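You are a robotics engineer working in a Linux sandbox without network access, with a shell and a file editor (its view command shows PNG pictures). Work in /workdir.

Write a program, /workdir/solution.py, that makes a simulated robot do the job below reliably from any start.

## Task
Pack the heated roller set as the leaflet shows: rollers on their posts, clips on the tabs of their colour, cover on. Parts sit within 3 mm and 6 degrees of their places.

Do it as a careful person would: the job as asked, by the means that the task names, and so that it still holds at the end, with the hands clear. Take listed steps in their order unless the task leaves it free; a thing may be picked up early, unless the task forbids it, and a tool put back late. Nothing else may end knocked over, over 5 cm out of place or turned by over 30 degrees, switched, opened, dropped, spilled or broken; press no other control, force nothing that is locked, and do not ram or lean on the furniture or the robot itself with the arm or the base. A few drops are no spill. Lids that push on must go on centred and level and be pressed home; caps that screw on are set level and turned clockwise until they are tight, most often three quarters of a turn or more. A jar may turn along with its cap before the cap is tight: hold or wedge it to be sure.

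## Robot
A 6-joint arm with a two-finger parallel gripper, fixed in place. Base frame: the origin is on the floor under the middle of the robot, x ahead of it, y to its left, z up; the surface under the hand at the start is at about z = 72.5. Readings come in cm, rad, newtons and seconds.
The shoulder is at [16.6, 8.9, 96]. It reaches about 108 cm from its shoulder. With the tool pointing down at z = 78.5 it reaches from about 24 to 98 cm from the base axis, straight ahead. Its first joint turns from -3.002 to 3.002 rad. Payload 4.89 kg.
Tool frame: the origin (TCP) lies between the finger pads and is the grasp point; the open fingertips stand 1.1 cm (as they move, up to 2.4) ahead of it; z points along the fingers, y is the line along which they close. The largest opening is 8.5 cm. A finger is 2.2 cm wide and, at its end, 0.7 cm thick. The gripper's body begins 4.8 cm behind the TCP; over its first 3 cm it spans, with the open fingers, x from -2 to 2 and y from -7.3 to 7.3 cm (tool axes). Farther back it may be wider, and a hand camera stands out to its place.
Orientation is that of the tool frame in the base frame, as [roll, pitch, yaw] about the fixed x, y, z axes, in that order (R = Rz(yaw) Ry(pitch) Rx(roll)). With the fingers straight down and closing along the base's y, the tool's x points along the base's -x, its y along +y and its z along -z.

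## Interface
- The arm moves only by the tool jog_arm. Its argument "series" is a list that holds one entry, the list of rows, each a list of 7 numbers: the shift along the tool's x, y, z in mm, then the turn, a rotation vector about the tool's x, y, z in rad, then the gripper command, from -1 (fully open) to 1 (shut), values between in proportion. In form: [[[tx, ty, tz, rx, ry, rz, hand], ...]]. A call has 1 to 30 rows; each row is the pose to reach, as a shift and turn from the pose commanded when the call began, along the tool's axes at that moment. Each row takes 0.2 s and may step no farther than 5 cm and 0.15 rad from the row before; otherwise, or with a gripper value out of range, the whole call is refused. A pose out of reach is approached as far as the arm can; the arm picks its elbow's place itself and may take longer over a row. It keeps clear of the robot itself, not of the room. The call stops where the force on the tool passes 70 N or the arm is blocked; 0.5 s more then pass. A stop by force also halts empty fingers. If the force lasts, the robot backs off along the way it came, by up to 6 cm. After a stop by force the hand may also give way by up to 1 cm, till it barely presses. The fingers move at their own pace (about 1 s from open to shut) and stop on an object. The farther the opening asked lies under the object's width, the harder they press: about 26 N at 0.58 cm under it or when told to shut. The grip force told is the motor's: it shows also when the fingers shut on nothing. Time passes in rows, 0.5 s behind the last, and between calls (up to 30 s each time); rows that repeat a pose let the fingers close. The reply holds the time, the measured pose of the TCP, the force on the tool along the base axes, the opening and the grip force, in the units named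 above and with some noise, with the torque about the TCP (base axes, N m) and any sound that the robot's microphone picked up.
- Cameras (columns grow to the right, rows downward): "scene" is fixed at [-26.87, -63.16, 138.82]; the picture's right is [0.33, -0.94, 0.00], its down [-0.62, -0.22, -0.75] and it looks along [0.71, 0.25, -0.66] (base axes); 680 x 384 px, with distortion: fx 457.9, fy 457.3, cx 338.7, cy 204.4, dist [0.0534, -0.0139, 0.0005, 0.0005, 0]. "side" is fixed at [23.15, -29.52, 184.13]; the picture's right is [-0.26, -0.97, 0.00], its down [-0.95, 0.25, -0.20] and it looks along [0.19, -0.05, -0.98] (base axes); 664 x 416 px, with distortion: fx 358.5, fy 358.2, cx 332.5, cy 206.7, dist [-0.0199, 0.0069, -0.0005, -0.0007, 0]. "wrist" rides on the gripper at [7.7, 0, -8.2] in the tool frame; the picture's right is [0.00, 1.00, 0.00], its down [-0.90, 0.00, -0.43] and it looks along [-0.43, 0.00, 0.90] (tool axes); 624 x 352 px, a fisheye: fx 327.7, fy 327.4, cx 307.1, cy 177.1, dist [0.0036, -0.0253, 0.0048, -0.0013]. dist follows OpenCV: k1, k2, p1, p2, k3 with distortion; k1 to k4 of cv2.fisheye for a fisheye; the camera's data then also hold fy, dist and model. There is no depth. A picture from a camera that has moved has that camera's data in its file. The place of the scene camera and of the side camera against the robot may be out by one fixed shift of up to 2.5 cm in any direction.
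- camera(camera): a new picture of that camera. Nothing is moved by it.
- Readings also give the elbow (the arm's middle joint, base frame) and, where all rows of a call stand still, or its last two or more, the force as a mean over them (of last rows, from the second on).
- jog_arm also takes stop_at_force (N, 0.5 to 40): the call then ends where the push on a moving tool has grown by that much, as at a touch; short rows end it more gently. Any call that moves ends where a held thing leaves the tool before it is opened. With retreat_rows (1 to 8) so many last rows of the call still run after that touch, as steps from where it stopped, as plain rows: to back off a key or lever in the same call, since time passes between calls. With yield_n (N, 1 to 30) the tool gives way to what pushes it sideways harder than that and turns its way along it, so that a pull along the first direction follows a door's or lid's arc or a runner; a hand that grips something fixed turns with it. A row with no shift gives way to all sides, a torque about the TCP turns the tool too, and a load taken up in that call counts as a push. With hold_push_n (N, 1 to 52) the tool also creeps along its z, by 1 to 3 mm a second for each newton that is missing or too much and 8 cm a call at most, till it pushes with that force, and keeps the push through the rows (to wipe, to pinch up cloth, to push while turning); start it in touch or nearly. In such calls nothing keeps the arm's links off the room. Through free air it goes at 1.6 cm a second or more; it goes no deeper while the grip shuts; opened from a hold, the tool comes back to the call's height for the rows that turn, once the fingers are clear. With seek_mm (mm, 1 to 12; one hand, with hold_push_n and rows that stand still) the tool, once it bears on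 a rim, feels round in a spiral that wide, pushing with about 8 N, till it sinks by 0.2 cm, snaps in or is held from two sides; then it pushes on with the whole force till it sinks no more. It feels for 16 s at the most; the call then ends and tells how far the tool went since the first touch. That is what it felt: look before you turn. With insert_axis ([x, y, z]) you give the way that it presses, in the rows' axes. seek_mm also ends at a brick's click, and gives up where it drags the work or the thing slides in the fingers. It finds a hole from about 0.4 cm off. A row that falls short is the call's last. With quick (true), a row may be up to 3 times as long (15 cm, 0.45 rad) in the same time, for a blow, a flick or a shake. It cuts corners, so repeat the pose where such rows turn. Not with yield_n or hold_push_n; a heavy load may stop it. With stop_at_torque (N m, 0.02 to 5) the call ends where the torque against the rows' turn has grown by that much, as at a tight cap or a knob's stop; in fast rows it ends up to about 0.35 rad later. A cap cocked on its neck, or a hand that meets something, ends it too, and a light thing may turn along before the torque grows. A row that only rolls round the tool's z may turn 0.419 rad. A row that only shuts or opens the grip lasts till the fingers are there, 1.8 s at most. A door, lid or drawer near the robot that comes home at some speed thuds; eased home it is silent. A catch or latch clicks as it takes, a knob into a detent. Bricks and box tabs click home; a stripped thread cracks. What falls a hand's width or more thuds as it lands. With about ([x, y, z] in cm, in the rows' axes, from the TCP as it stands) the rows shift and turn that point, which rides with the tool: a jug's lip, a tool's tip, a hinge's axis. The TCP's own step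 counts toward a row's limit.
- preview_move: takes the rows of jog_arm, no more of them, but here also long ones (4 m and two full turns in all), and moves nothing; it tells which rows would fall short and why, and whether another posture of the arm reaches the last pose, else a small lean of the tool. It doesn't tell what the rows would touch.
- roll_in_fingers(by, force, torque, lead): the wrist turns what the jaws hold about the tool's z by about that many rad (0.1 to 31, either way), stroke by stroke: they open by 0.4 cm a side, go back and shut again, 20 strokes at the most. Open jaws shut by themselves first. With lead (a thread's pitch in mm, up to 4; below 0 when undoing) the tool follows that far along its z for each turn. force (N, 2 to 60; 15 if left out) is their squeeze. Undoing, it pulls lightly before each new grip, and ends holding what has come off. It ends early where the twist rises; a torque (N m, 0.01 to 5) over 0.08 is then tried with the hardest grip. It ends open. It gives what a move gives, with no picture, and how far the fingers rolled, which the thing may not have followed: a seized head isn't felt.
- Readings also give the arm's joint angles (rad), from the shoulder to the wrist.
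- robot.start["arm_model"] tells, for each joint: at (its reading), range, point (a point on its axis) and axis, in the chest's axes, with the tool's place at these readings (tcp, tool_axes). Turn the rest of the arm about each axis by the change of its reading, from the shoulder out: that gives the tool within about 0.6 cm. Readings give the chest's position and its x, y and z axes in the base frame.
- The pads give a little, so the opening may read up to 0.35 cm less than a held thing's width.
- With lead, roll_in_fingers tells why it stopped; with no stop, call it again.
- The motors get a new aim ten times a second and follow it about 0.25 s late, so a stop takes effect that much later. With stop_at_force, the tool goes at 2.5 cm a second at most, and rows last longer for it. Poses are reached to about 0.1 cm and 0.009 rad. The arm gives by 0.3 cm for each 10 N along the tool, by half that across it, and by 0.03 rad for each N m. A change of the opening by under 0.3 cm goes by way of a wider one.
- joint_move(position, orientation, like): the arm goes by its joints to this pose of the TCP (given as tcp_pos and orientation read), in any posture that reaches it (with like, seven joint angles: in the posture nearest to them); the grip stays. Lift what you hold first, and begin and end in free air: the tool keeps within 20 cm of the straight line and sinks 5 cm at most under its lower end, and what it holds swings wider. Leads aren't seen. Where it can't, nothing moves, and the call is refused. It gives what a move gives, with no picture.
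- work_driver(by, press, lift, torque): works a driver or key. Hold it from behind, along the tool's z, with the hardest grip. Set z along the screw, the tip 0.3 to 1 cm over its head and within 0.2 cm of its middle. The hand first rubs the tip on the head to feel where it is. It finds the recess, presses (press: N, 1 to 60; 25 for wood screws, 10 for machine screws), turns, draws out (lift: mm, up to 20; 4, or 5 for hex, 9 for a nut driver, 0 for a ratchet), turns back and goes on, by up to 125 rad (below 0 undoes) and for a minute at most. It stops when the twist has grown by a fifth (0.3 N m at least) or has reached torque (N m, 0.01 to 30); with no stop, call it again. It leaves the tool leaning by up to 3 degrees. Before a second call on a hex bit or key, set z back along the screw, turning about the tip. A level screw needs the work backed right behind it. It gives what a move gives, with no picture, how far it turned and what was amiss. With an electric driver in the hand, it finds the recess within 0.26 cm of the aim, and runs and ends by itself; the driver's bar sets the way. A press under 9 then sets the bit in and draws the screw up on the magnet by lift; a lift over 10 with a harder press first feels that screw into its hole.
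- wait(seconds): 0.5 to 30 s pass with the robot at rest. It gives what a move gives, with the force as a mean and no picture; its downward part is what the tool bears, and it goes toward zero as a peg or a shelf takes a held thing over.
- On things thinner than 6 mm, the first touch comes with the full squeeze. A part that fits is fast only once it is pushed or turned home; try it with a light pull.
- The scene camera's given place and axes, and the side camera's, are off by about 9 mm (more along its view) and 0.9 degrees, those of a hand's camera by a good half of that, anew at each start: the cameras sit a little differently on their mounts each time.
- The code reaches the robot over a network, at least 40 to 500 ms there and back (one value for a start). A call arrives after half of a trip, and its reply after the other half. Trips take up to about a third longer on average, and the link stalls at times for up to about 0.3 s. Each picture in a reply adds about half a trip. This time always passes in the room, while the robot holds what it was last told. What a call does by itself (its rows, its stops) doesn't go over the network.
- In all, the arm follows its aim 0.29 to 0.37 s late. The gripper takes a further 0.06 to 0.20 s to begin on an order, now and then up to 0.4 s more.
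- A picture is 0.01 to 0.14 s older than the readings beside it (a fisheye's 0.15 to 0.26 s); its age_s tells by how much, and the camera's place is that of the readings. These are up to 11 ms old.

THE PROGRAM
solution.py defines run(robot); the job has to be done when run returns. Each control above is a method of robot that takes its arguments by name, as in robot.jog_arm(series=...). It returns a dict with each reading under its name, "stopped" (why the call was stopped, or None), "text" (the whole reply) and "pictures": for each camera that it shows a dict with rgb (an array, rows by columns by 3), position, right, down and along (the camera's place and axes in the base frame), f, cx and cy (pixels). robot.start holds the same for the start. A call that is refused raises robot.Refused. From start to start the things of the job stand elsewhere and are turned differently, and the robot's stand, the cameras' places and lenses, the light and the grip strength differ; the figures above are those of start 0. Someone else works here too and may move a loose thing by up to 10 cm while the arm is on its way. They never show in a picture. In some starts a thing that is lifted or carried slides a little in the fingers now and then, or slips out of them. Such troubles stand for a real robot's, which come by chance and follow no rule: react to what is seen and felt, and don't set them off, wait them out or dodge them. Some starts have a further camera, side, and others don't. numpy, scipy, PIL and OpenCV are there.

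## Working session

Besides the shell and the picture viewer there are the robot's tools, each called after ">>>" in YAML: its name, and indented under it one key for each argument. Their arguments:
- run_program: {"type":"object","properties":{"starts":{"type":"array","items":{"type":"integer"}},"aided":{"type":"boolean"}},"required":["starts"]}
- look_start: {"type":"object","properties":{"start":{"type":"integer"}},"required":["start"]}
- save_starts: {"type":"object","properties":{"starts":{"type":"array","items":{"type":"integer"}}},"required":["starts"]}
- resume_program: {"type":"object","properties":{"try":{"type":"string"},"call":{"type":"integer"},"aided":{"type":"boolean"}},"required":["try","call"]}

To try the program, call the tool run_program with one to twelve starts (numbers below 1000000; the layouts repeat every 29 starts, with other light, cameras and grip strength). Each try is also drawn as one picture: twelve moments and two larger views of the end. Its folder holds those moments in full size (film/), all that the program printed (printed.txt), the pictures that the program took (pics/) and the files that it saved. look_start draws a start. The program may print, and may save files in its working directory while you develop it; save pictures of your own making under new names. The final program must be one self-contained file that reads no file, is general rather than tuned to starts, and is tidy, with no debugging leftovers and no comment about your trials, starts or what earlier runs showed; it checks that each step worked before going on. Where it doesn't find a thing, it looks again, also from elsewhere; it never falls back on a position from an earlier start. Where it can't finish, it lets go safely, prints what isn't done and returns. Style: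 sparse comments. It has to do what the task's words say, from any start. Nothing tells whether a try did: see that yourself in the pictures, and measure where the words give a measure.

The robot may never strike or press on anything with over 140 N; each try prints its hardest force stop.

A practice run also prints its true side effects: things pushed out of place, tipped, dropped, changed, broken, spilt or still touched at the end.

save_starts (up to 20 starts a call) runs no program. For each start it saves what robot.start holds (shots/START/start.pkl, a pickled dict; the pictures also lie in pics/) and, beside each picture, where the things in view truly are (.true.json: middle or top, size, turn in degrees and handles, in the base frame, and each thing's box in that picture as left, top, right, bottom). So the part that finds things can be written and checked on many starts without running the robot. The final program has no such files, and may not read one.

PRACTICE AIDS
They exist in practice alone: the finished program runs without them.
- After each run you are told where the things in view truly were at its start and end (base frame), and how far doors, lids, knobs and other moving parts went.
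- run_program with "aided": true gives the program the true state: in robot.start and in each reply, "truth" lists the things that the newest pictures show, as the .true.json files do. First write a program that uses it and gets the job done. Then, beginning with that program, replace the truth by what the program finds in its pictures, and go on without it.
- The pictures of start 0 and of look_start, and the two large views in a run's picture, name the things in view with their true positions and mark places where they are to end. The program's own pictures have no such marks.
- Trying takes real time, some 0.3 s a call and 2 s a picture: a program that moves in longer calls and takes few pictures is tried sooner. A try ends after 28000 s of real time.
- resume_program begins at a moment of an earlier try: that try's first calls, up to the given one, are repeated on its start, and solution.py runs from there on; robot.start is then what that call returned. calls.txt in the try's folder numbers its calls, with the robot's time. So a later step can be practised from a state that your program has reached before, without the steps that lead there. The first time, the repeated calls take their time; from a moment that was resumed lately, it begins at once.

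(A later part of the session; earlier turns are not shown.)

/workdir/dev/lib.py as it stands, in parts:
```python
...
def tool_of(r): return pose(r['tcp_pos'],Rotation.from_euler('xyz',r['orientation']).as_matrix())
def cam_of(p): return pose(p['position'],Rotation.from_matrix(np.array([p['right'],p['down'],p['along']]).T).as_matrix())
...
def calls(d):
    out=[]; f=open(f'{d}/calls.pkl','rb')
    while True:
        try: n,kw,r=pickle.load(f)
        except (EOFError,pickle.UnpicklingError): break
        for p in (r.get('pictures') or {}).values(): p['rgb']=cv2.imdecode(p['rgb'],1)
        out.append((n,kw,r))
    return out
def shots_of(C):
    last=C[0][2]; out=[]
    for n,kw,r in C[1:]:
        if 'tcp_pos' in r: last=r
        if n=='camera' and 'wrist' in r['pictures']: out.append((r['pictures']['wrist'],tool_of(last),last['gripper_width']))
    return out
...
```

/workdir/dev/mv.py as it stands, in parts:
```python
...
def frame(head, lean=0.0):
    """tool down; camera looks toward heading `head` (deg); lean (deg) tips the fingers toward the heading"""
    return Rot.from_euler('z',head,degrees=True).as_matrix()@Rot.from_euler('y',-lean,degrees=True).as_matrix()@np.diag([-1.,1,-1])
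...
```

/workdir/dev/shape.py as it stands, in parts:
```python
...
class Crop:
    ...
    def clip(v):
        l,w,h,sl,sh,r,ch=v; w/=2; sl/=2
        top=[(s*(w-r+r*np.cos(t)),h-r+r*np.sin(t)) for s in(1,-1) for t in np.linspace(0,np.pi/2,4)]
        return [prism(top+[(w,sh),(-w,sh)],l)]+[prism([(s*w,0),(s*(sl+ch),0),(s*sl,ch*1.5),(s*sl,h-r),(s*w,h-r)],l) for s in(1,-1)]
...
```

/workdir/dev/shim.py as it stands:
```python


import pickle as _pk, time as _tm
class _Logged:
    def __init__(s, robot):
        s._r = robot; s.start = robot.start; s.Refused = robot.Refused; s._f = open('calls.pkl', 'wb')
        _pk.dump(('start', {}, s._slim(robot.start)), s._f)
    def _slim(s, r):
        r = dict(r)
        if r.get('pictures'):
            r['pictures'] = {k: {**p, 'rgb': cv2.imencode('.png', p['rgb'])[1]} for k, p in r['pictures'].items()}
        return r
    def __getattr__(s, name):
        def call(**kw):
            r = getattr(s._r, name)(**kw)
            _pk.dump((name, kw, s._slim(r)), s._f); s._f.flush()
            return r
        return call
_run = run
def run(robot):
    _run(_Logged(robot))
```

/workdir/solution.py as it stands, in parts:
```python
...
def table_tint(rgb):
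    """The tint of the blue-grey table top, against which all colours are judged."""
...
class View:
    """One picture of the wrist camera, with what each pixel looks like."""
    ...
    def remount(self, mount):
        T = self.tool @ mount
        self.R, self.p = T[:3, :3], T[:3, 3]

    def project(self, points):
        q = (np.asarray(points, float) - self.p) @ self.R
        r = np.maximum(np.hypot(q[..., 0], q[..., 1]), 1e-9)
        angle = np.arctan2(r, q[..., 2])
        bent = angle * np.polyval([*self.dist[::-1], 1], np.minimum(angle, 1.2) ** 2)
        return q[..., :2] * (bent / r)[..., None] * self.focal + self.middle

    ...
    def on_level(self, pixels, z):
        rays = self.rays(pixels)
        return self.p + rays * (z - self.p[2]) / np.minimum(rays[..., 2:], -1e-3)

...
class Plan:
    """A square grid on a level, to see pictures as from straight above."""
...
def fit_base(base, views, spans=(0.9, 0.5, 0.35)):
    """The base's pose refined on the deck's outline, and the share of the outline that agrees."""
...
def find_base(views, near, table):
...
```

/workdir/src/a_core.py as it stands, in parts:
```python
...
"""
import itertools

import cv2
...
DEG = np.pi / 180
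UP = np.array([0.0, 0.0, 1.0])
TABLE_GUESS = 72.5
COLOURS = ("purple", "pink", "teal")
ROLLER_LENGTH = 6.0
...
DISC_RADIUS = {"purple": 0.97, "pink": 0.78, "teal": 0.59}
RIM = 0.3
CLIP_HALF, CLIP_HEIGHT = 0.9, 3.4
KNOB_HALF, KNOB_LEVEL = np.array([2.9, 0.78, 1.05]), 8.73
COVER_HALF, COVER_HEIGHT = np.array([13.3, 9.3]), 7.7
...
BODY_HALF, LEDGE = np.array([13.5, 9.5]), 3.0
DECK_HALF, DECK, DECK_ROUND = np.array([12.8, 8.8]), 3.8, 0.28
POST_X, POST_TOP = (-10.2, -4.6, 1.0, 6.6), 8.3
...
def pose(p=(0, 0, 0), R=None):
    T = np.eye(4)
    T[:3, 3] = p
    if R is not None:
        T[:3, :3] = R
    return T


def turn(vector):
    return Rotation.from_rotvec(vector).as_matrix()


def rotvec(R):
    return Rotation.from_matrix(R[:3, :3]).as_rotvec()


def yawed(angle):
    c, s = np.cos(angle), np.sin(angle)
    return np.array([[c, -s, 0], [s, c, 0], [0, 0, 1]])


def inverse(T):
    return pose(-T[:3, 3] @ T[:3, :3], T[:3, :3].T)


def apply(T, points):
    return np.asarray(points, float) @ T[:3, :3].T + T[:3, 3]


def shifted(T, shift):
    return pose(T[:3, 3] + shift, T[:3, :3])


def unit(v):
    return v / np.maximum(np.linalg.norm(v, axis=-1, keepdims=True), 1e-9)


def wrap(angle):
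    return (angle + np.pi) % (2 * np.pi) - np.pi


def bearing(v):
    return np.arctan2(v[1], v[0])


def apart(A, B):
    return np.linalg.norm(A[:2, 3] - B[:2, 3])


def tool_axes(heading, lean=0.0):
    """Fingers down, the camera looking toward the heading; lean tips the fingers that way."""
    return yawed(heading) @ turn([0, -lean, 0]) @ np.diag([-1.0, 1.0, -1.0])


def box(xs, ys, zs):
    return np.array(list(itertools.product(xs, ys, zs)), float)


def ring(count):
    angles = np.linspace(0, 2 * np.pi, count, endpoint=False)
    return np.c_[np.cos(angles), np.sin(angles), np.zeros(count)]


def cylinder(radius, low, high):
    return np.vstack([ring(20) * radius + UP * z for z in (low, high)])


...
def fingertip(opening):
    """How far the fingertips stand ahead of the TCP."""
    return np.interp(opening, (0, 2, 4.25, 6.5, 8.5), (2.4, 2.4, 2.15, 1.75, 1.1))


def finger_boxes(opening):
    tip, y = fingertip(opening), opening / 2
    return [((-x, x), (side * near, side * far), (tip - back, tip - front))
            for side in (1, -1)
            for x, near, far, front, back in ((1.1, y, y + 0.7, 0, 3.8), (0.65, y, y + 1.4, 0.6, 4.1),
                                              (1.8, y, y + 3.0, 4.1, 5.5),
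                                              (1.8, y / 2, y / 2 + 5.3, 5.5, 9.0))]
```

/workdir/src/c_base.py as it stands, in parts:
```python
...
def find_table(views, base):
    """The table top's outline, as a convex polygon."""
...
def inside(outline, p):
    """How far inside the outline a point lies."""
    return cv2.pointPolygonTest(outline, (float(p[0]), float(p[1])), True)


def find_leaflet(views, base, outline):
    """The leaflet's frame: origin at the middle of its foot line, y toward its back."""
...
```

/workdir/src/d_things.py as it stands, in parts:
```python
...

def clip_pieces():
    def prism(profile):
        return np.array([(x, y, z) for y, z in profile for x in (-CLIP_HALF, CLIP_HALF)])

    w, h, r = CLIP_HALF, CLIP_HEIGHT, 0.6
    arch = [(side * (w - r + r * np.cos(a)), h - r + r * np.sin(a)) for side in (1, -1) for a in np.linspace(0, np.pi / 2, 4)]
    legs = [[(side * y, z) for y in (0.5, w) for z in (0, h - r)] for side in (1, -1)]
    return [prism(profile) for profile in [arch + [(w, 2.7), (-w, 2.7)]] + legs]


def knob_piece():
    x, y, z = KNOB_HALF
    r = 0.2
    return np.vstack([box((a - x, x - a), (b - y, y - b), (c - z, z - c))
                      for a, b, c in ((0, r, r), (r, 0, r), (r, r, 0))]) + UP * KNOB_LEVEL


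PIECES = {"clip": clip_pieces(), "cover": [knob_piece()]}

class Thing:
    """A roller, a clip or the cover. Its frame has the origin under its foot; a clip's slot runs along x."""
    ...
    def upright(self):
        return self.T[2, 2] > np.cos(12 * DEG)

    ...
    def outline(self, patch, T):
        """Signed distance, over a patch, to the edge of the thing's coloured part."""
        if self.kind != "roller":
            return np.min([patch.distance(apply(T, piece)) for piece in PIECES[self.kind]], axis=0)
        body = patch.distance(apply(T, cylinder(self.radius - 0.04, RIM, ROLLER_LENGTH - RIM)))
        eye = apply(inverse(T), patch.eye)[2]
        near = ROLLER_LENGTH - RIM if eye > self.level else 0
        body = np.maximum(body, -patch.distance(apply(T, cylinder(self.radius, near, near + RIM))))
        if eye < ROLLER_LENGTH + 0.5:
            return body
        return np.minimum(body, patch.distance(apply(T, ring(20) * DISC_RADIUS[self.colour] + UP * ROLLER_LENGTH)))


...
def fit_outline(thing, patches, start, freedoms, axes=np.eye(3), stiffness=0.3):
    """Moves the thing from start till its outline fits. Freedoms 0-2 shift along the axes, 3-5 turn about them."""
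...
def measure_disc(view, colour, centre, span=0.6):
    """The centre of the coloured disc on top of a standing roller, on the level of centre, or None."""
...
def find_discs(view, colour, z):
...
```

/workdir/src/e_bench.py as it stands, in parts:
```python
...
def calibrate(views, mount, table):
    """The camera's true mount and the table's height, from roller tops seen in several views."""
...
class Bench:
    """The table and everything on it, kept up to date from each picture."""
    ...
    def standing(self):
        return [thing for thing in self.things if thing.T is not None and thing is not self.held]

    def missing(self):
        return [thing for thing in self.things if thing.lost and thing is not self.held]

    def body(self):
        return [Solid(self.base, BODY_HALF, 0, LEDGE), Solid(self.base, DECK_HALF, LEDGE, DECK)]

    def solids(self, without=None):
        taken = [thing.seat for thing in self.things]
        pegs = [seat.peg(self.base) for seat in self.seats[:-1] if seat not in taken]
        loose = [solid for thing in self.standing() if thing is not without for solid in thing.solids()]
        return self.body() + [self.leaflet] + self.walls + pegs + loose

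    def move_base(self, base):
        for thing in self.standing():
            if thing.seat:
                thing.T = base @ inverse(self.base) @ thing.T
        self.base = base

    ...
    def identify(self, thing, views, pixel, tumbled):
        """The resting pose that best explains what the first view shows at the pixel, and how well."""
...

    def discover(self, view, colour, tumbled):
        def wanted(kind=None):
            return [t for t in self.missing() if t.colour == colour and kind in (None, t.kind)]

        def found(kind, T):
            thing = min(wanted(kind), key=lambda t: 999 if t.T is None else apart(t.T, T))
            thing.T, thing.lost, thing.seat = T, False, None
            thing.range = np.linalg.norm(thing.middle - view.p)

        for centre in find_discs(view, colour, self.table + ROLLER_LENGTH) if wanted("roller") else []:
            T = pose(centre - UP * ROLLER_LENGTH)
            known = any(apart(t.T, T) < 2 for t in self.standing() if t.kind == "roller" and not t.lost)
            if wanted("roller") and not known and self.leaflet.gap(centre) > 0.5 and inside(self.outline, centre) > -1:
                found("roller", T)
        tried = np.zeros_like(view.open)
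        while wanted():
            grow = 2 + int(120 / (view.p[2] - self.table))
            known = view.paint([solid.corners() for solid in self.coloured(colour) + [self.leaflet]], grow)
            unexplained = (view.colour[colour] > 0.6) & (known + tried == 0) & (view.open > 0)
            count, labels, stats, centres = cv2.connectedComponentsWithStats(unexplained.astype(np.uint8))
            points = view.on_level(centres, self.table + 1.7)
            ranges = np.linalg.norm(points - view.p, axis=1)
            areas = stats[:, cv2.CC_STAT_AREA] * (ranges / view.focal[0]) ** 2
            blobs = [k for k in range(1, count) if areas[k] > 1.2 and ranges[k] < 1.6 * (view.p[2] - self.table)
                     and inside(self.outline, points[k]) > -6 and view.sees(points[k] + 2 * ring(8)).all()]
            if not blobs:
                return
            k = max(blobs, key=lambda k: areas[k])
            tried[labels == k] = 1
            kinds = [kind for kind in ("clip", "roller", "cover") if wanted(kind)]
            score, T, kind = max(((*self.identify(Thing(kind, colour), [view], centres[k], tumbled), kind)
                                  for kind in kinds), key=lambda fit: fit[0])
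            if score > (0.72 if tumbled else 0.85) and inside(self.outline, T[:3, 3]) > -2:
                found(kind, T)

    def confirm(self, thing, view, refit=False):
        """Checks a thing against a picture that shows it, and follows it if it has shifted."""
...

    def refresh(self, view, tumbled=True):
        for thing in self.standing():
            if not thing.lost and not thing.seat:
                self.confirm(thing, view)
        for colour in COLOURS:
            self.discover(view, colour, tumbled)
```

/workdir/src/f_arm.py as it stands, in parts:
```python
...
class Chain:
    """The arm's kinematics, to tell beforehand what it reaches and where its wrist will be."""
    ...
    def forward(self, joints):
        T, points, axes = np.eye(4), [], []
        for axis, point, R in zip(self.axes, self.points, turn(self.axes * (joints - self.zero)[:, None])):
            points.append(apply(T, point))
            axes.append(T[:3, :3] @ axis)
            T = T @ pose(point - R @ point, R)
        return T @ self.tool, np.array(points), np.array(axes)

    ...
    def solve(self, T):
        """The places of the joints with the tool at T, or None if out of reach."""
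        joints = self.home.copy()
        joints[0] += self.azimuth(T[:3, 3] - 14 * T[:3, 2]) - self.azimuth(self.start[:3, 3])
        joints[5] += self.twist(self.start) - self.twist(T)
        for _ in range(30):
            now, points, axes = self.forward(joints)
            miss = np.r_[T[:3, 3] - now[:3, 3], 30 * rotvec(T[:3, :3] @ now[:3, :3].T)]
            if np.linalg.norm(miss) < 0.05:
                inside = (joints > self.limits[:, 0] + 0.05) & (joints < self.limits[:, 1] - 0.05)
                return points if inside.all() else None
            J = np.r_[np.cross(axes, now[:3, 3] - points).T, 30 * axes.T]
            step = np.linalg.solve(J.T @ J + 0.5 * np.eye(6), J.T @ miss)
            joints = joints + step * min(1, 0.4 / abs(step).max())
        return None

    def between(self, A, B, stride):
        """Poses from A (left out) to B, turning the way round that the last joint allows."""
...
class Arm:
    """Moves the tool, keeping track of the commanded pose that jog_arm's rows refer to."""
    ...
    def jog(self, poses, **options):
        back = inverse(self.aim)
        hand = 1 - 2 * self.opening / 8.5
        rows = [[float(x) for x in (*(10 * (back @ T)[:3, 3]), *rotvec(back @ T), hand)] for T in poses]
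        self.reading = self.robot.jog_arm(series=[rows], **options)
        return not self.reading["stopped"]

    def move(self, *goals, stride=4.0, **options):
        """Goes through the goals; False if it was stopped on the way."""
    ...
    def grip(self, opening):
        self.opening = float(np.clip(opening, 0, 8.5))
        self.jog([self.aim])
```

```bash
cd /workdir; python - <<'EOF'
s=open('src/a_core.py').read()
s=s.replace("RIM = 0.3\n","RIM = 0.46\n").replace("np.array([2.9, 0.78, 1.05]), 8.73","np.array([2.94, 0.78, 1.07]), 8.71").replace("np.array([12.8, 8.8]), 3.8","np.array([12.825, 8.825]), 3.8")
s=s.replace("import itertools\n","import functools\nimport itertools\n")
s=s.replace('''def finger_boxes(opening):
    tip, y = fingertip(opening), opening / 2
''','''def finger_boxes(opening, closed=None):
    tip, y = fingertip(closed or opening), opening / 2
''')
open('src/a_core.py','w').write(s)
s=open('src/d_things.py').read()
a=s.index("def clip_pieces"); b=s.index("PIECES =")
s=s[:a]+'''def clip_pieces():
    w, h, r, slot, ceiling = 0.87, CLIP_HEIGHT, 0.6, 0.54, 2.72
    arch = [(side * (w - r + r * np.cos(a)), h - r + r * np.sin(a)) for side in (1, -1) for a in np.linspace(0, np.pi / 2, 4)]
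    legs = [[(side * y, z) for y in (slot, w) for z in (0, h - r)] for side in (1, -1)]
    return [np.array([(x, y, z) for y, z in profile for x in (-w, w)])
            for profile in [arch + [(w, ceiling), (-w, ceiling)]] + legs]


def knob_piece():
    r = 0.32
    corner = KNOB_HALF - (r, r + 0.045, r) + r * unit(box((0, 1), (0, 1), (0, 1))[1:])
    return np.vstack([corner * sides for sides in box((1, -1), (1, -1), (1, -1))]) + UP * KNOB_LEVEL


'''+s[b:]
s=s.replace("cylinder(self.radius - 0.04, RIM, ROLLER_LENGTH - RIM)","cylinder(self.radius - 0.06, RIM + 0.16, ROLLER_LENGTH - RIM)")
open('src/d_things.py','w').write(s)
EOF
cd dev; python t5.py | tail -16
```

```text
1 clip purple 0.991 0.992 [ 0.07  0.   -0.02] -0.6 0.05
2 clip purple 0.981 0.987 [ 0.06 -0.   -0.01] 0.5 0.05
3 clip purple 0.975 0.979 [ 0.01 -0.   -0.18] 3.4 0.05
7 roller purple 0.991 0.992 [-0.  0.  0.] 0.1 0.10
8 roller purple 0.991 0.991 [-0.05  0.    0.04] 0.2 0.08
11 roller purple 0.982 0.990 [0.07 0.   0.  ] 0.1 0.13
12 roller purple 0.981 0.990 [0.04 0.   0.03] 0.1 0.14
15 roller pink 0.989 0.990 [-0.04 -0.    0.01] 0.2 0.09
16 roller pink 0.982 0.984 [-0.1   0.    0.06] 0.3 0.10
19 roller teal 0.963 0.988 [-0.07  0.   -0.12] 0.3 0.11
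20 roller teal 0.962 0.991 [-0.16  0.    0.01] 0.1 0.12
23 roller teal 0.969 0.988 [ 0.11  0.   -0.27] -0.1 0.14
24 roller teal 0.972 0.990 [ 0.03  0.   -0.16] -0.2 0.11
27 cover pink 0.985 0.993 [-0.13  0.    0.15] 1.3 0.04
28 cover pink 0.983 0.990 [-0.04  0.    0.1 ] 0.8 0.04
29 cover pink 0.985 0.993 [-0.06  0.    0.18] 0.6 0.04
```

```bash
cd /workdir; python - <<'EOF'
s=open('src/f_arm.py').read()
s=s.replace('''        for _ in range(30):
            now, points, axes = self.forward(joints)''','''        worst = np.inf
        for count in range(25):
            now, points, axes = self.forward(joints)''')
s=s.replace('''                inside = (joints > self.limits[:, 0] + 0.05) & (joints < self.limits[:, 1] - 0.05)
                return points if inside.all() else None
''','''                free = (joints > self.limits[:, 0] + 0.08) & (joints < self.limits[:, 1] - 0.08)
                return points if free.all() and joints[2] > 0.28 and abs(np.sin(joints[4])) > 0.3 else None
            if count > 4 and np.linalg.norm(miss) > 0.8 * worst:
                return None
            worst = np.linalg.norm(miss)
''')
s=s.replace('''        joints[5] += self.twist(self.start) - self.twist(T)
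''','''        joints[5] += self.twist(self.start) - self.twist(T)
        joints[1:4] += np.clip((np.linalg.norm(T[:2, 3] - 24 * T[:2, 2]) - np.linalg.norm(self.start[:2, 3])) / 60,
                               -0.4, 0.4) * np.array([1.0, -1.7, 0.7])
''') if False else s
s+='''
    def seek(self, push, width):
        """Feels straight down for the hole under a held thing."""
        self.jog([self.aim] * 3, hold_push_n=push, seek_mm=width, insert_axis=[float(x) for x in -self.aim[2, :3]])
        self.aim = pose(self.tool[:3, 3], self.aim[:3, :3])
'''
open('src/f_arm.py','w').write(s)

s=open('src/e_bench.py').read()
s=s.replace('''    def discover(self, view, colour, tumbled):
        def wanted(kind=None):
            return [t for t in self.missing() if t.colour == colour and kind in (None, t.kind)]

        def found(kind, T):
            thing = min(wanted(kind), key=lambda t: 999 if t.T is None else apart(t.T, T))
            thing.T, thing.lost, thing.seat = T, False, None
            thing.range = np.linalg.norm(thing.middle - view.p)

        for centre in find_discs(view, colour, self.table + ROLLER_LENGTH) if wanted("roller") else []:
            T = pose(centre - UP * ROLLER_LENGTH)
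            known = any(apart(t.T, T) < 2 for t in self.standing() if t.kind == "roller" and not t.lost)
            if wanted("roller") and not known and self.leaflet.gap(centre) > 0.5 and inside(self.outline, centre) > -1:
                found("roller", T)
        tried = np.zeros_like(view.open)
        while wanted():
''','''    def wanted(self, colour, kind=None):
        return [thing for thing in self.missing() if thing.colour == colour and kind in (None, thing.kind)]

    def found(self, colour, kind, T, view):
        thing = min(self.wanted(colour, kind), key=lambda t: 999 if t.T is None else apart(t.T, T))
        thing.T, thing.lost, thing.seat = T, False, None
        thing.range = np.linalg.norm(thing.middle - view.p)

    def vacant(self, point):
        """Whether an unknown thing can have its middle there."""
        taken = [self.leaflet] + [thing.solids()[-1] for thing in self.standing() if not thing.lost]
        return inside(self.outline, point) > -1 and all(solid.gap(point) > 0.3 for solid in taken)

    def discover_rollers(self, view, colour):
        for centre in find_discs(view, colour, self.table + ROLLER_LENGTH) if self.wanted(colour, "roller") else []:
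            on_base = self.body()[0].gap(centre - 4 * UP) < 0
            if self.wanted(colour, "roller") and self.vacant(centre - 3 * UP) and not on_base:
                self.found(colour, "roller", pose(centre - UP * ROLLER_LENGTH), view)

    def discover_blobs(self, view, colour, tumbled):
        tried = np.zeros_like(view.open)
        while self.wanted(colour):
''')
s=s.replace('''if wanted(kind)]
''','''if self.wanted(colour, kind)]
''')
s=s.replace('''            if score > (0.72 if tumbled else 0.85) and inside(self.outline, T[:3, 3]) > -2:
                found(kind, T)
''','''            disc_due = kind == "roller" and T[2, 2] > 0.9
            if score > (0.75 if tumbled else 0.86) and not disc_due and self.vacant(apply(T, UP * Thing(kind, colour).level)):
                self.found(colour, kind, T, view)
''')
a=s.index("    def refresh(")
s=s[:a]+'''    def refresh(self, *views, tumbled=True):
        for view in views:
            for thing in self.standing():
                if not thing.lost and not thing.seat:
                    self.confirm(thing, view)
            for colour in COLOURS:
                self.discover_rollers(view, colour)
        for view, colour in itertools.product(views, COLOURS):
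            self.discover_blobs(view, colour, tumbled)

    def examine(self, thing, views):
        """Works out afresh, from close pictures, just how a thing rests."""
        view = views[0]
        if thing.kind == "roller" and thing.upright:
            top = apply(thing.T, UP * ROLLER_LENGTH)
            centre = measure_disc(view, thing.colour, top, 0.9)
            if centre is not None:
                thing.T = shifted(thing.T, centre - top)
                return
        pixel = view.project(thing.middle)
        score, T = self.identify(thing, views, pixel, not thing.upright)
        if score < 0.96 and thing.upright:
            score, T = self.identify(thing, views, pixel, True)
        log("examine", thing, round(score, 3), T[:3, 3], T[:3, 2])
        thing.T, thing.lost, thing.range = T, score < 0.85, np.linalg.norm(thing.middle - view.p)

    def follow_base(self, view):
        """Checks the base against a picture of it. False if it is not there."""
        base, share = fit_base(self.base, [view])
        change = inverse(self.base) @ base
        log("base", change[:2, 3], round(bearing(change[:, 0]) / DEG, 2), round(share, 2))
        if share > 0.35 and np.linalg.norm(change[:2, 3]) + 12 * abs(bearing(change[:, 0])) > 0.15:
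            self.move_base(base)
        return share > 0.2
'''
open('src/e_bench.py','w').write(s)
EOF
cat > src/g_plan.py <<'EOF'


# ---------------------------------------------------------------- planning

def skin(xs, ys, zs, step):
    grid = box(*(np.linspace(a, b, int(abs(b - a) / step) + 2) for a, b in (xs, ys, zs)))
    return grid[((grid == grid[0]) | (grid == grid[-1])).any(axis=1)]


@functools.lru_cache(maxsize=None)
def hand_shape(opening, closed):
    """Balls that make up the hand, in the tool frame: x, y, z and radius."""
    fingers = finger_boxes(opening, closed)
    parts = [(skin(*b, 0.75), 0.0) for b in fingers[:2] + fingers[4:6]]
    parts += [(skin(*b, 1.2), 0.15) for b in fingers[2:4] + fingers[6:]]
    parts += [(skin((-2, 2), (-4.5, 4.5), (-7.8, -4.8), 1.6), 0.3),
              (np.vstack([ring(14) * 3.9 - UP * z for z in (8.2, 10, 12, 14)]), 0.5),
              (skin((3.5, 10), (-1.8, 1.8), (-12, -6.6), 1.6), 0.5),
              (box([0], [0], (-17, -20, -23, -26)), 5.0)]
    return np.vstack([np.c_[points, np.full(len(points), radius)] for points, radius in parts])


def load_shape(thing, held):
    solid = thing.solids(held)[0]
    x, y = solid.half
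    points = apply(held, skin((-x, x), (-y, y), (0, solid.high), 1.2))
    return np.c_[points, np.full(len(points), 0.3)]


def upright_lean(held):
    """The lean that the tool has when the thing it holds stands upright."""
    return np.arctan2(-held[0, 2], -held[2, 2])


Option = collections.namedtuple("Option", "cost tool opening closed seat", defaults=[None])


class Space:
    """Where the hand can go, with the things as they stand now."""
    AMPLE = 3.0

    def __init__(self, bench, chain, without=None):
        self.bench, self.chain = bench, chain
        self.solids = bench.solids(without)
        self.centres = np.array([solid.centre for solid in self.solids])
        self.radii = np.array([solid.radius for solid in self.solids])

    def room(self, points, radii):
        near = (cdist(self.centres, points) - radii).min(axis=1) - self.radii < self.AMPLE
        gaps = [(self.solids[i].gap(points) - radii).min() for i in np.flatnonzero(near)]
        return min(self.AMPLE, 4 * (points[:, 2] - radii - self.bench.table).min() - 0.3, *gaps)

    def hand_room(self, T, shape):
        return self.room(apply(T, shape[:, :3]), shape[:, 3])

    def reaches(self, T):
        joints = self.chain.solve(T)
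        if joints is None:
            return False
        corners = [*joints[2:5], apply(T, -24.2 * UP)]
        links = np.vstack([np.linspace(a, b, 8) for a, b in zip(corners, corners[1:])])
        return self.room(links, 5.0) > 0.5

    def best(self, options, rise):
        """The cheapest option with room for the hand, in reach there and that far above."""
        best = None
        for option in sorted(options, key=lambda option: option.cost):
            if best and option.cost >= best.cost:
                break
            room = self.hand_room(option.tool, hand_shape(round(option.opening, 1), round(option.closed, 1)))
            cost = option.cost + 5 * max(1.2 - room, 0) ** 2 + 0.3 * (self.AMPLE - room)
            if (room > 0.1 and (best is None or cost < best.cost)
                    and self.reaches(shifted(option.tool, UP * rise)) and self.reaches(option.tool)):
                best = option._replace(cost=cost)
        return best

    def route(self, A, B, shape, floor):
        """Corners of a way from A to B: up, across with nothing of the shape under the floor, and down."""
        low = max(floor - (apply(pose(R=T[:3, :3]), shape[:, :3])[:, 2] - shape[:, 3]).min() for T in (A, B))
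        low = max(low, min(A[2, 3], B[2, 3]))
        middle = self.chain.between(A, B, 1.0)
        middle = middle[len(middle) // 2]
        inward = -unit(middle[:3, 3] * (1, 1, 0))
        ways = sorted(itertools.product((0, 1, 2, 3.5, 5, 7, 10, 14, 19, 25, 32), (0, 8, 16, 26)),
                      key=lambda way: way[0] + way[1] / 4)
        for rise, detour in ways:
            corners = [A, shifted(middle, inward * detour), B] if detour else [A, B]
            corners = [shifted(T, UP * max(low + rise - T[2, 3], 0)) for T in corners]
            path = corners[:1] + [T for a, b in zip(corners, corners[1:]) for T in self.chain.between(a, b, 2.0)]
            if all(self.hand_room(T, shape) > 0.7 for T in path) and all(map(self.reaches, path[3:-1:3] + corners[-1:])):
                return [corners[0], *corners, corners[-1], B]
        return None

    def effort(self, T, now):
        twist = self.chain.twist(T)
        return 0.15 * abs(twist - self.chain.twist(now)) + 0.1 * twist ** 2

    def grasps(self, thing, now):
        axis = thing.T[:3, 2]
        if thing.kind == "roller":
            closings = ring(36) if abs(axis[2]) > 0.98 else np.outer((1, -1), unit(np.cross(UP, axis)))
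            closings = [(unit(y - axis * (y @ axis)), 0) for y in closings]
        else:
            closings = [(side * thing.T[:3, k], 7 * (k == 0)) for side in (1, -1)
                        for k in ((1,) if thing.kind == "cover" else (1, 0)) if abs(thing.T[2, k]) < 0.55]
        level, deepest = {"roller": (4.1, 1.0), "clip": (2.1, 1.0), "cover": (KNOB_LEVEL, 0.6)}[thing.kind]
        contact, width = apply(thing.T, UP * level), 2 * thing.radius
        for (y, extra), lean in itertools.product(closings, np.arange(-56, 57, 7) * DEG):
            down = unit(y * y[2] - UP)
            R = np.c_[np.cross(y, down), y, down] @ turn([0, -lean, 0])
            final = upright_lean(R.T @ thing.T[:3, :3])
            cost = extra + 3 * abs(lean) + self.effort(pose(contact, R), now)
            cost += 3 * abs(final) if -50 * DEG < final < 49 * DEG else 12 + 2 * abs(final)
            for less, gap in itertools.product((0, 0.4, 0.8, 1.2), (0.7, 0.35)):
                tcp = contact + R[:, 2] * (deepest - less - fingertip(width))
                yield Option(cost + 1.5 * less + 3 * (0.7 - gap), pose(tcp, R), width + 2 * gap, width)

    def seatings(self, thing, held, now):
        if abs(upright_lean(held)) > 38 * DEG or (thing.kind != "roller" and abs(held[1, 1]) < 0.7):
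            return
        taken = [other.seat for other in self.bench.things]
        free = [s for s in self.bench.seats if (s.kind, s.colour) == (thing.kind, thing.colour) and s not in taken]
        width = 2 * thing.radius
        for (rank, seat), yaw in itertools.product(enumerate(free), range(0, 360, 10 if thing.kind == "roller" else 180)):
            tool = self.bench.base @ seat.local @ pose(R=yawed(yaw * DEG)) @ inverse(held)
            yield Option(2 * rank + self.effort(tool, now), tool, width + 0.8, width, seat)

    def stagings(self, thing, held, now):
        """Ways to set a thing down on free table: upright, or else lying with its top end within easy reach."""
        lean = upright_lean(held)
        lying = not -55 * DEG < lean < 54 * DEG
        if lying:
            lean -= np.sign(lean) * np.pi / 2
        size = np.linalg.norm(thing.solids()[0].half) + 2 * lying
        spots = Plan(self.bench.base[:3, 3], self.bench.table + 1, 54, 3.0).points.reshape(-1, 3)
        free = np.min([solid.gap(spots) for solid in self.solids], axis=0) - size
        edge = np.array([inside(self.bench.outline, spot) for spot in spots]) - size
        costs = (np.maximum(7 - free, 0) + 0.5 * np.maximum(12 - edge, 0) + 99 * (np.minimum(free, edge - 2) < 1)
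                 + 0.2 * np.maximum(abs(np.linalg.norm(spots[:, :2], axis=1) - 64) - 10, 0)
                 + 0.04 * np.linalg.norm(spots[:, :2] - now[:2, 3], axis=1))
        width = 2 * thing.radius
        for k, heading in itertools.product(np.argsort(costs)[:24], np.arange(0, 360, 20) * DEG):
            if costs[k] > 50:
                break
            R = tool_axes(heading, lean)
            middle = spots[k] + UP * ((thing.radius if lying else thing.level) - 1)
            tool = pose(middle - R @ apply(held, UP * thing.level), R)
            top_end = wrap(bearing(R @ held[:3, 2]) - self.chain.azimuth(middle))
            awkward = 6 * abs(abs(top_end) - 110 * DEG) if lying else 0
            yield Option(costs[k] + awkward + self.effort(tool, now), tool, width + 1.0, width)
EOF
cat > src/h_job.py <<'EOF'


# ---------------------------------------------------------------- the job

class GiveUp(Exception):
    pass


class Job:
    # Where the camera looks down to see the whole table: x, y and heading in the base's frame.
    SURVEY = ((-14, -2, 0), (-40, -2, 0), (0, 12, 90), (14, -2, 180), (40, -2, 180))
    HIGH = 44.0

    def __init__(self, robot):
        self.robot, self.arm = robot, Arm(robot)
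        picture = robot.start["pictures"]["wrist"]
        axes = Rotation.from_matrix(np.transpose([picture[key] for key in ("right", "down", "along")])).as_matrix()
        self.mount = inverse(self.arm.tool) @ pose(picture["position"], axes)
        self.tint = self.bench = self.held = None

    def space(self, without=None):
        return Space(self.bench, self.arm.chain, without)

    def look(self):
        picture = self.robot.camera(camera="wrist")["pictures"]["wrist"]
        if self.tint is None:
            self.tint = table_tint(picture["rgb"])
        return View(picture, self.arm.tool, self.arm.width, self.mount, self.tint)

    def travel(self, goal, opening=None):
        """Goes over everything to a pose in free air."""
        thing, shape = self.bench.held, hand_shape(round(max(self.arm.width, opening or 0), 1), None)
        if thing:
            shape = np.vstack([shape, load_shape(thing, self.held)])
        corners = self.space().route(self.arm.aim, goal, shape, self.bench.table + ROLLER_LENGTH + 1.2)
        if corners is None:
            log("no route")
            return False
        if opening and abs(opening - self.arm.opening) > 0.05:
            if corners[0][2, 3] > self.arm.aim[2, 3] + 1 and not self.arm.move(corners[0]):
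                return False
            self.arm.opening = opening
        return self.arm.move(*corners)

    def look_at(self, point, height, heading, lean=-25 * DEG):
        """A picture with the point in its middle, from as near to that way as the arm can; or None."""
        out = unit(point * (1, 1, 0))
        for tilt, swing, rise in sorted(itertools.product((0, 10, 20, 30, 40), (0, 25, -25, 50, -50), (0, 8, 16)),
                                        key=lambda way: way[0] + abs(way[1]) / 4 + way[2]):
            R = turn(np.cross(out, UP) * tilt * DEG) @ tool_axes(heading + swing * DEG, lean)
            sight = R @ self.mount[:3, 2]
            if sight[2] > -0.7:
                continue
            tool = pose(point + sight * (height + rise) / sight[2] - R @ self.mount[:3, 3], R)
            if self.bench is None:
                if self.arm.chain.solve(tool) is not None:
                    return self.look() if self.arm.move(tool) else None
                continue
            space = self.space()
            if space.hand_room(tool, hand_shape(8.5, None)) > 2 and space.reaches(tool) and self.travel(tool, 8.5):
                return self.look()
        return None

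    # ------------------------------------------------------------ finding things

    def survey(self):
        arm, table = self.arm, TABLE_GUESS
        scene = self.robot.start["pictures"]["scene"]
        aim = np.add(scene["position"], np.multiply(scene["along"], (table - scene["position"][2]) / scene["along"][2]))
        aim[:2] *= np.clip(np.linalg.norm(aim[:2]), 60, 72) / np.linalg.norm(aim[:2])
        arm.move(shifted(arm.aim, UP * max(table + self.HIGH - 10 - arm.aim[2, 3], 0)))
        views, base = [], None
        for swing in (0, 20, -20, 40, -40):
            spot = yawed(swing * DEG) @ aim
            views += filter(None, [self.look_at(spot, self.HIGH, bearing(spot))])
            base = find_base(views, spot, table) if views else None
            if base is not None:
                break
        else:
            raise GiveUp("the base was not found")
        for x, y, heading in self.SURVEY:
            views += filter(None, [self.look_at(apply(base, (x, y, 0)), self.HIGH, bearing(base[:, 0]) + heading * DEG)])
        self.settle(views, base)
        for colour, view in itertools.product(COLOURS, views):
            self.bench.discover_rollers(view, colour)
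        tops = np.array([apply(thing.T, UP * ROLLER_LENGTH) for thing in self.bench.standing()]).reshape(-1, 3)
        crowding = (cdist(tops, tops) < 14).sum(axis=1) - 0.3 * np.maximum(np.linalg.norm(tops[:, :2], axis=1) - 72, 0)
        for top in tops[np.argsort(-crowding)][:3]:
            for twist in (-120, 0, 120):
                views += filter(None, [self.look_at(top, 19, arm.chain.azimuth(top) + twist * DEG, 5 * DEG)])
            if self.settle(views, self.bench.base):
                break
        self.bench.refresh(*views, tumbled=False)

    def settle(self, views, base):
        """Calibrates the camera on the views and lays out the bench anew. True if they agree well."""
        self.mount, table, good = calibrate(views, self.mount, base[2, 3])
        for view in views:
            view.remount(self.mount)
        base, share = fit_base(shifted(base, UP * (table - base[2, 3])), views, (1.5, 0.9, 0.5, 0.35))
        outline = find_table(views, base)
        leaflet = find_leaflet(views, base, outline)
        log("settle", good, self.mount[:3, 3], base[:3, 3], round(bearing(base[:, 0]) / DEG, 2), round(share, 2))
        self.bench = Bench(base, outline, pose((0, 0, -100)) if leaflet is None else leaflet)
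        return good

    def search(self):
        """Looks for what is missing: round where it was last, then all over the table."""
        bench = self.bench
        last = [np.r_[thing.middle[:2], bench.table] for thing in bench.missing() if thing.T is not None]
        looks = [(spot, 30, twist) for twist in (0, 100) for spot in last]
        looks += [(apply(bench.base, (x, y, 0)), 34, twist) for twist in (0, 110)
                  for y in (-8, 14, 30) for x in (0, 26, -26, 50, -50)]
        for spot, height, twist in looks:
            if not any(thing.failures < 8 for thing in bench.missing()):
                return
            log("search", [str(t) for t in bench.missing()], spot)
            view = self.look_at(spot, height, self.arm.chain.azimuth(spot) + twist * DEG)
            if view:
                bench.refresh(view)
        for thing in bench.missing():
            thing.failures += 4

    def inspect(self, thing):
        """Looks at a fallen thing from several sides."""
        azimuth = self.arm.chain.azimuth(thing.middle)
        views = [self.look_at(thing.middle, 20, azimuth + twist * DEG, 0) for twist in (-110, 0, 110)]
        views = [view for view in views if view][::-1]
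        if views:
            self.bench.examine(thing, views)

    # ------------------------------------------------------------ picking and placing

    def plan_grasp(self, thing):
        space = self.space(thing if thing.kind != "cover" else None)
        if thing.kind == "cover":
            space = self.space(thing)
        return space.best(space.grasps(thing, self.arm.aim), 13)

    def pick(self, thing):
        arm, bench = self.arm, self.bench
        if not thing.upright:
            self.inspect(thing)
        grasp = None if thing.lost else self.plan_grasp(thing)
        for _ in range(4):
            if grasp is None:
                return False
            tips = apply(grasp.tool, UP * fingertip(grasp.closed))[2]
            above = max(bench.table + ROLLER_LENGTH + 2.2, max(s.top for s in thing.solids()) + 2.2) - tips
            if not self.travel(shifted(grasp.tool, UP * above), grasp.opening):
                return False
            view = self.look()
            bench.refresh(view)
            if not thing.lost:
                bench.examine(thing, [view])
            if thing.lost or bench.missing() and any(t.failures < 8 for t in bench.missing()):
                return False
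            grasp = self.plan_grasp(thing)
            if grasp and apart(grasp.tool, arm.aim) < 1.2 and np.linalg.norm(rotvec(inverse(grasp.tool) @ arm.aim)) < 0.2:
                break
        else:
            return False
        log("grasp", thing, round(grasp.cost, 1), grasp.tool[:3, 3], grasp.tool[:3, 2], round(grasp.opening, 1))
        hover = shifted(grasp.tool, UP * (arm.aim[2, 3] - grasp.tool[2, 3]))
        arm.opening = grasp.opening
        arm.move(hover)
        arm.move(grasp.tool, stride=1.0, stop_at_force=5)
        miss = inverse(arm.tool) @ grasp.tool
        if np.linalg.norm(miss[:3, 3]) < 0.4:
            arm.grip(0)
            log("closed", arm.width, miss[:3, 3])
            if abs(arm.width - grasp.closed + 0.05) < 0.3:
                self.held = pose(miss[:3, 3] * (1, 0, 1), turn(rotvec(miss) * (0, 1, 0))) @ inverse(grasp.tool) @ thing.T
                bench.held = thing
                return True
            arm.grip(grasp.opening)
        arm.move(hover)
        return False

    def let_slip(self):
        thing = self.bench.held
        log("SLIPPED", thing, self.arm.tool[:3, 3], self.arm.reading["stopped"])
        thing.T, thing.lost = pose((*self.arm.tool[:2, 3], self.bench.table)), True
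        self.bench.held = None

    def holding(self):
        if self.bench.held and self.arm.width < 2 * self.bench.held.radius - 0.6:
            self.let_slip()
        return self.bench.held is not None

    def check_grip(self, view):
        """Follows the held thing if it has slid in the fingers. True if it has."""
        thing, tool = self.bench.held, view.tool
        expected = tool @ self.held
        patch = self.bench.patch(view, thing, apply(expected, UP * thing.level))
        score, T = fit_outline(thing, [patch], expected, (0, 2, 4), tool[:3, :3])
        for tilt, drop in itertools.product((0, 0.35, -0.35), (0, 1.0)) if score < 0.95 else []:
            start = tool @ pose(UP * (1.3 + drop), turn([0, tilt, 0])) @ pose(-1.3 * UP) @ self.held
            score, T = max((score, T), fit_outline(thing, [patch], start, (0, 2, 4), tool[:3, :3]), key=lambda f: f[0])
        change = inverse(expected) @ T
        log("grip", thing, round(score, 3), change[:3, 3], rotvec(change) / DEG)
        slack = 1.0 if thing.kind == "roller" else 1.8
        slid = score > 0.85 and (np.linalg.norm(change[:2, 3]) > 0.14 * slack or abs(change[2, 3]) > 0.25 * slack
                                 or np.linalg.norm(rotvec(change)) > 2.5 * DEG * slack)
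        if slid:
            self.held = inverse(tool) @ T
        return slid

    def lower(self, option):
        """Lowers the held thing till it rests. True if that is at the depth where it should."""
        arm, goal = self.arm, option.tool
        arm.move(shifted(goal, -0.45 * UP), stride=0.5, stop_at_force=9 if option.seat else 4)
        short = arm.tool[2, 3] - goal[2, 3]
        log("lower", round(short, 2), (arm.tool - goal)[:2, 3], arm.reading["stopped"], arm.reading["contact_force"])
        if option.seat and option.seat.kind != "clip" and 0.4 < short < option.seat.depth + 0.5 and self.holding():
            arm.seek(10, 4)
            short = arm.tool[2, 3] - goal[2, 3]
            log("seek", round(short, 2), (arm.tool - goal)[:2, 3], arm.reading["text"])
        return self.holding() and short < 0.4

    def place(self, thing, due):
        """Puts the held thing on its seat if it is due and can be, else on free table."""
        arm, bench = self.arm, self.bench
        misses, option = 0, None
        for _ in range(12):
            if not self.holding():
                return
            space = self.space()
            option = space.best(space.seatings(thing, self.held, arm.aim), 8) if due and misses < 3 else None
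            option = option or space.best(space.stagings(thing, self.held, arm.aim), 8)
            if option is None:
                break
            rest = option.tool @ self.held
            clear = (DECK + ROLLER_LENGTH + 1.1 if thing.kind != "clip" else POST_TOP + 1.1) if option.seat else 7.6
            hover = shifted(option.tool, UP * (bench.table + clear - rest[2, 3]))
            log("place", thing, bool(option.seat), round(option.cost, 1), option.tool[:3, 3], option.tool[:3, 2])
            if not self.travel(hover):
                misses += self.holding() and not arm.reading["stopped"]
                continue
            view, base = self.look(), bench.base
            if self.check_grip(view):
                continue
            if option.seat and thing.kind != "cover":
                bench.follow_base(view)
                if bench.base is not base:
                    continue
            if self.lower(option):
                self.release(thing, option, hover)
                return
            misses += 1
            arm.move(hover)
        raise GiveUp(f"{thing} could not be put down")

    def release(self, thing, option, hover):
        arm, bench = self.arm, self.bench
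        arm.grip(option.opening)
        thing.T, bench.held = option.tool @ self.held, None
        arm.move(shifted(arm.aim, UP * 6.5))
        view = self.look()
        if option.seat:
            self.verify(thing, option.seat, view)
        bench.refresh(view)

    def verify(self, thing, seat, view):
        """Marks a thing as seated if the picture shows it so."""
        place = self.bench.base @ seat.local
        if thing.kind == "roller":
            centre = measure_disc(view, thing.colour, apply(place, UP * ROLLER_LENGTH))
            T = None if centre is None else pose(centre - UP * ROLLER_LENGTH, place[:3, :3])
        else:
            score, T = fit_outline(thing, [self.bench.patch(view, thing, apply(place, UP * thing.level))], place, (0, 1, 5))
            T = T if score > 0.85 else None
        off = None if T is None else inverse(place) @ T
        log("verify", thing, None if T is None else (off[:2, 3], round(bearing(off[:, 0]) / DEG, 1)))
        good = T is not None and np.linalg.norm(off[:2, 3]) < 0.25 and abs(bearing(off[:, 0])) < 6 * DEG
        thing.T, thing.seat, thing.lost = place, seat if good else None, not good

    def pack(self, group):
        while True:
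            self.search()
            todo = [thing for thing in group if not thing.seat and thing.failures < 8]
            plans = [(self.plan_grasp(thing), thing) for thing in todo if not thing.lost]
            if not todo:
                return
            plans = [(grasp.cost + 2 * thing.failures, thing) for grasp, thing in plans if grasp]
            if not plans:
                log("BLOCKED", [str(t) for t in todo])
                for thing in todo:
                    thing.failures += 4
                continue
            thing = min(plans, key=lambda plan: plan[0])[1]
            thing.failures += 1
            if self.pick(thing):
                self.place(thing, True)

    def do(self):
        self.survey()
        things = self.bench.things
        for group in (things[:6], things[6:10], things[10:14], things[14:18]):
            self.pack(group)
        if all(thing.seat for thing in things[:18]):
            self.pack(things[18:])
        self.travel(shifted(self.arm.aim, 10 * UP))
        for thing in things:
            if not thing.seat:
                print(f"Not done: {thing} is not in its place.")


def run(robot):
    try:
        Job(robot).do()
    except GiveUp as reason:
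        print(f"Not done: {reason}.")
EOF
sed -i 's/^import functools/import collections\nimport functools/' src/a_core.py
python - <<'EOF'
s=open('/workdir/dev/shim.py').read()
s=s.replace("_run = run\ndef run(robot):\n    _run(_Logged(robot))\n",'''np.set_printoptions(precision=2, suppress=True, linewidth=200)
_R = [None]
def log(*a):
    with open('log.txt', 'a') as f: print('%3d %4.0f' % (_R[0].n, _R[0].t), *a, file=f)
_run = run
def run(robot):
    _R[0] = _Logged(robot)
    _run(_R[0])
''')
s=s.replace("s._r = robot;","s._r = robot; s.n = 0; s.t = 0;").replace("            _pk.dump((name","            s.n += 1; s.t = r.get('time_s', s.t)\n            if r.get('stopped') or 'thud' in r.get('text', ''): log('  stopped:', r.get('stopped'), [l for l in r['text'].split('\\n') if 'sound' in l or 'thud' in l])\n            _pk.dump((name")
open('/workdir/dev/shim.py','w').write(s)
EOF
echo "def log(*a): print(*a)" >> dev/lib.py
cat > dev/build.sh <<'EOF'
cd /workdir; cat src/*.py $1 dev/shim.py > solution.py; python -m pyflakes solution.py 2>/dev/null; python -c "import ast;ast.parse(open('solution.py').read())"
EOF
sh dev/build.sh
cat > dev/t7.py <<'EOF'
from lib import *
for s in map(int,sys.argv[1:]):
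    C=calls(f'../runs/006_start{s}'); S=C[0][2]; M=inverse(tool_of(S))@cam_of(S['pictures']['wrist'])
    sh=shots_of(C); tint=table_tint(sh[0][0]['rgb']); V=[View(p,T,w,M,tint) for p,T,w in sh]
    b=find_base(V[:1],V[0].on_level(V[0].middle,72.5),72.5)
    M2,z,ok=calibrate(V,M,72.5)
    for v in V: v.remount(M2)
    b[2,3]=z; b,sh_=fit_base(b,V,(1.5,.9,.5,.35))
    o=find_table(V,b); B=Bench(b,o,find_leaflet(V,b,o)); B.refresh(*V,tumbled=False); ch=Chain(S); out=[]; t=time.time()
    for th in B.standing():
        sp=Space(B,ch,th); g=sp.best(sp.grasps(th,tool_of(S)),13)
        out.append(th.kind[0]+('X' if g is None else '%.0f'%g.cost+('/%d'%(np.arccos(-g.tool[2,2])/DEG) if g.tool[2,2]>-.999 else '')))
    print(s,' '.join(out),[str(x) for x in B.missing()],'%.1f'%(time.time()-t))
EOF
cd dev; python t7.py 0 1 2 3 4 5 6 7 8 9 10 11
```

```text
0 c0 c2 c0 c0 c0 c1 r0 r0 r0 r0 r0 r0 r0 r0 r0 r0 r0 r0 c0 [] 4.1
1 c1 c0 c1 c1 c1 c7 r0 r0 r1 r1/7 r0 r0 r0 r0 r0 r0 r0 r0 c0 [] 4.7
2 c0 c6 c0 c1 c0 c4/27 r0 r0 r0 r0 r0 r0 r0 r0 r0 r0 r0 r0 c1/7 [] 4.8
3 c0 c1 c0 c0 c0 c1 r0 r0 r0 r0 r0 r0 r0 r7/20 r1 r0 r1/7 r0 c0 [] 12.7
4 c0 c0 c0 c1 c0 c2/7 r0 r0 r0 r0 r0 r0 r1 r0 r0 r0 r0 r0 c0 [] 3.8
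5 c0 c0 c0 c0 c0 c1 r0 r0 r0 r0 r0 r0 r0 r0 r0 r1 r0 r0 c1/7 [] 3.8
6 c0 c1 c0 c1 c2/14 c1/7 r0 r3/27 r1/7 r0 r1 r0 r0 r0 r0 r0 r0 c0 ['a teal roller'] 8.7
7 c0 c0 c0 c0 c0 c0 r0 r0 r0 r0 r0 r0 r1 r0 r0 r0 r0 r0 c0 [] 2.8
8 c0 c1 c0 c7 c1 c1 r0 r0 r0 r0 r0 r0 r0 r0 r0 r1 r0 r1 c0 [] 2.5
9 c0 c8 c1 c1 c1 c1/7 r0 r0 r0 r0 r1 r1 r0 r0 r1 r0 r1 c0 ['a purple roller'] 3.1
10 c9/7 c1 c1 c0 c1 c1 r0 r0 r0 r0 r0 r0 r0 r0 r0 r0 r0 r0 c0 [] 2.8
11 c2/7 c0 c0 c8 c9/42 c6/42 r0 r0 r0 r0 r0 r0 r0 r0 r0 r0 r0 r0 c0 [] 3.9
```

>>> run_program:
  starts: [0]

```text
start 0: the program ran to its end; ended at 2134 s after 936 calls; force stops 0; side effects: none; picture: runs/007_start0/film.png
truly, at the start (base frame, cm): large roller middle [22.4, -60.5, 75.5], turned -60.0 degrees; large roller middle [45.6, -52.3, 75.5], turned 178.0 degrees; large roller middle [44.7, -80.3, 75.5], turned -26.0 degrees; large roller middle [27.3, -37.2, 75.5], turned 54.0 degrees; medium roller middle [18.0, -47.2, 75.5], turned -87.0 degrees; medium roller middle [39.5, -56.5, 75.5], turned -168.0 degrees; medium roller middle [31.0, -42.5, 75.5], turned -32.0 degrees; medium roller middle [25.3, -50.0, 75.5], turned 78.0 degrees; small roller middle [37.6, -65.3, 75.5], turned -168.0 degrees; small roller middle [33.4, -79.0, 75.5], turned 20.0 degrees; small roller middle [8.2, -54.6, 75.5], turned -2.0 degrees; small roller middle [12.9, -50.4, 75.5], turned -150.0 degrees; roller clip middle [46.4, -20.7, 74.2], turned 81.0 degrees; roller clip middle [76.4, 10.0, 74.2], turned 106.0 degrees; roller clip middle [53.2, -8.2, 74.2], turned -139.0 degrees; roller clip middle [61.8, -9.1, 74.2], turned 42.0 degrees
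truly, at the end (base frame, cm): large roller middle [22.4, -60.5, 75.5], turned -60.0 degrees; large roller middle [45.6, -52.3, 75.5], turned 178.0 degrees; large roller middle [44.7, -80.3, 75.5], turned -26.0 degrees; large roller middle [27.3, -37.2, 75.5], turned 54.0 degrees; medium roller middle [18.0, -47.2, 75.5], turned -87.0 degrees; medium roller middle [39.5, -56.5, 75.5], turned -168.0 degrees; medium roller middle [31.0, -42.5, 75.5], turned -32.0 degrees; medium roller middle [25.3, -50.0, 75.5], turned 78.0 degrees; small roller middle [37.6, -65.3, 75.5], turned -168.0 degrees; small roller middle [33.4, -79.0, 75.5], turned 20.0 degrees; small roller middle [8.2, -54.6, 75.5], turned -2.0 degrees; small roller middle [12.9, -50.4, 75.5], turned -150.0 degrees; roller clip middle [19.5, -73.4, 74.2], turned 31.0 degrees; roller clip middle [76.4, 7.6, 74.2], turned 70.0 degrees; roller clip middle [67.5, -1.5, 74.2], turned -130.0 degrees; roller clip middle [58.5, -10.5, 74.2], turned 50.0 degrees
Not done: a purple clip is not in its place.
Not done: a purple clip is not in its place.
Not done: a pink clip is not in its place.
Not done: a pink clip is not in its place.
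Not done: a teal clip is not in its place.
Not done: a teal clip is not in its place.
Not done: a purple roller is not in its place.
Not done: a purple roller is not in its place.
Not done: a purple roller is not in its place.
Not done: a purple roller is not in its place.
Not done: a pink roller is not in its place.
Not done: a pink roller is not in its place.
Not done: a pink roller is not in its place.
Not done: a pink roller is not in its place.
Not done: a teal roller is not in its place.
Not done: a teal roller is not in its place.
Not done: a teal roller is not in its place.
Not done: a teal roller is not in its place.
Not done: the cover is not in its place.
```

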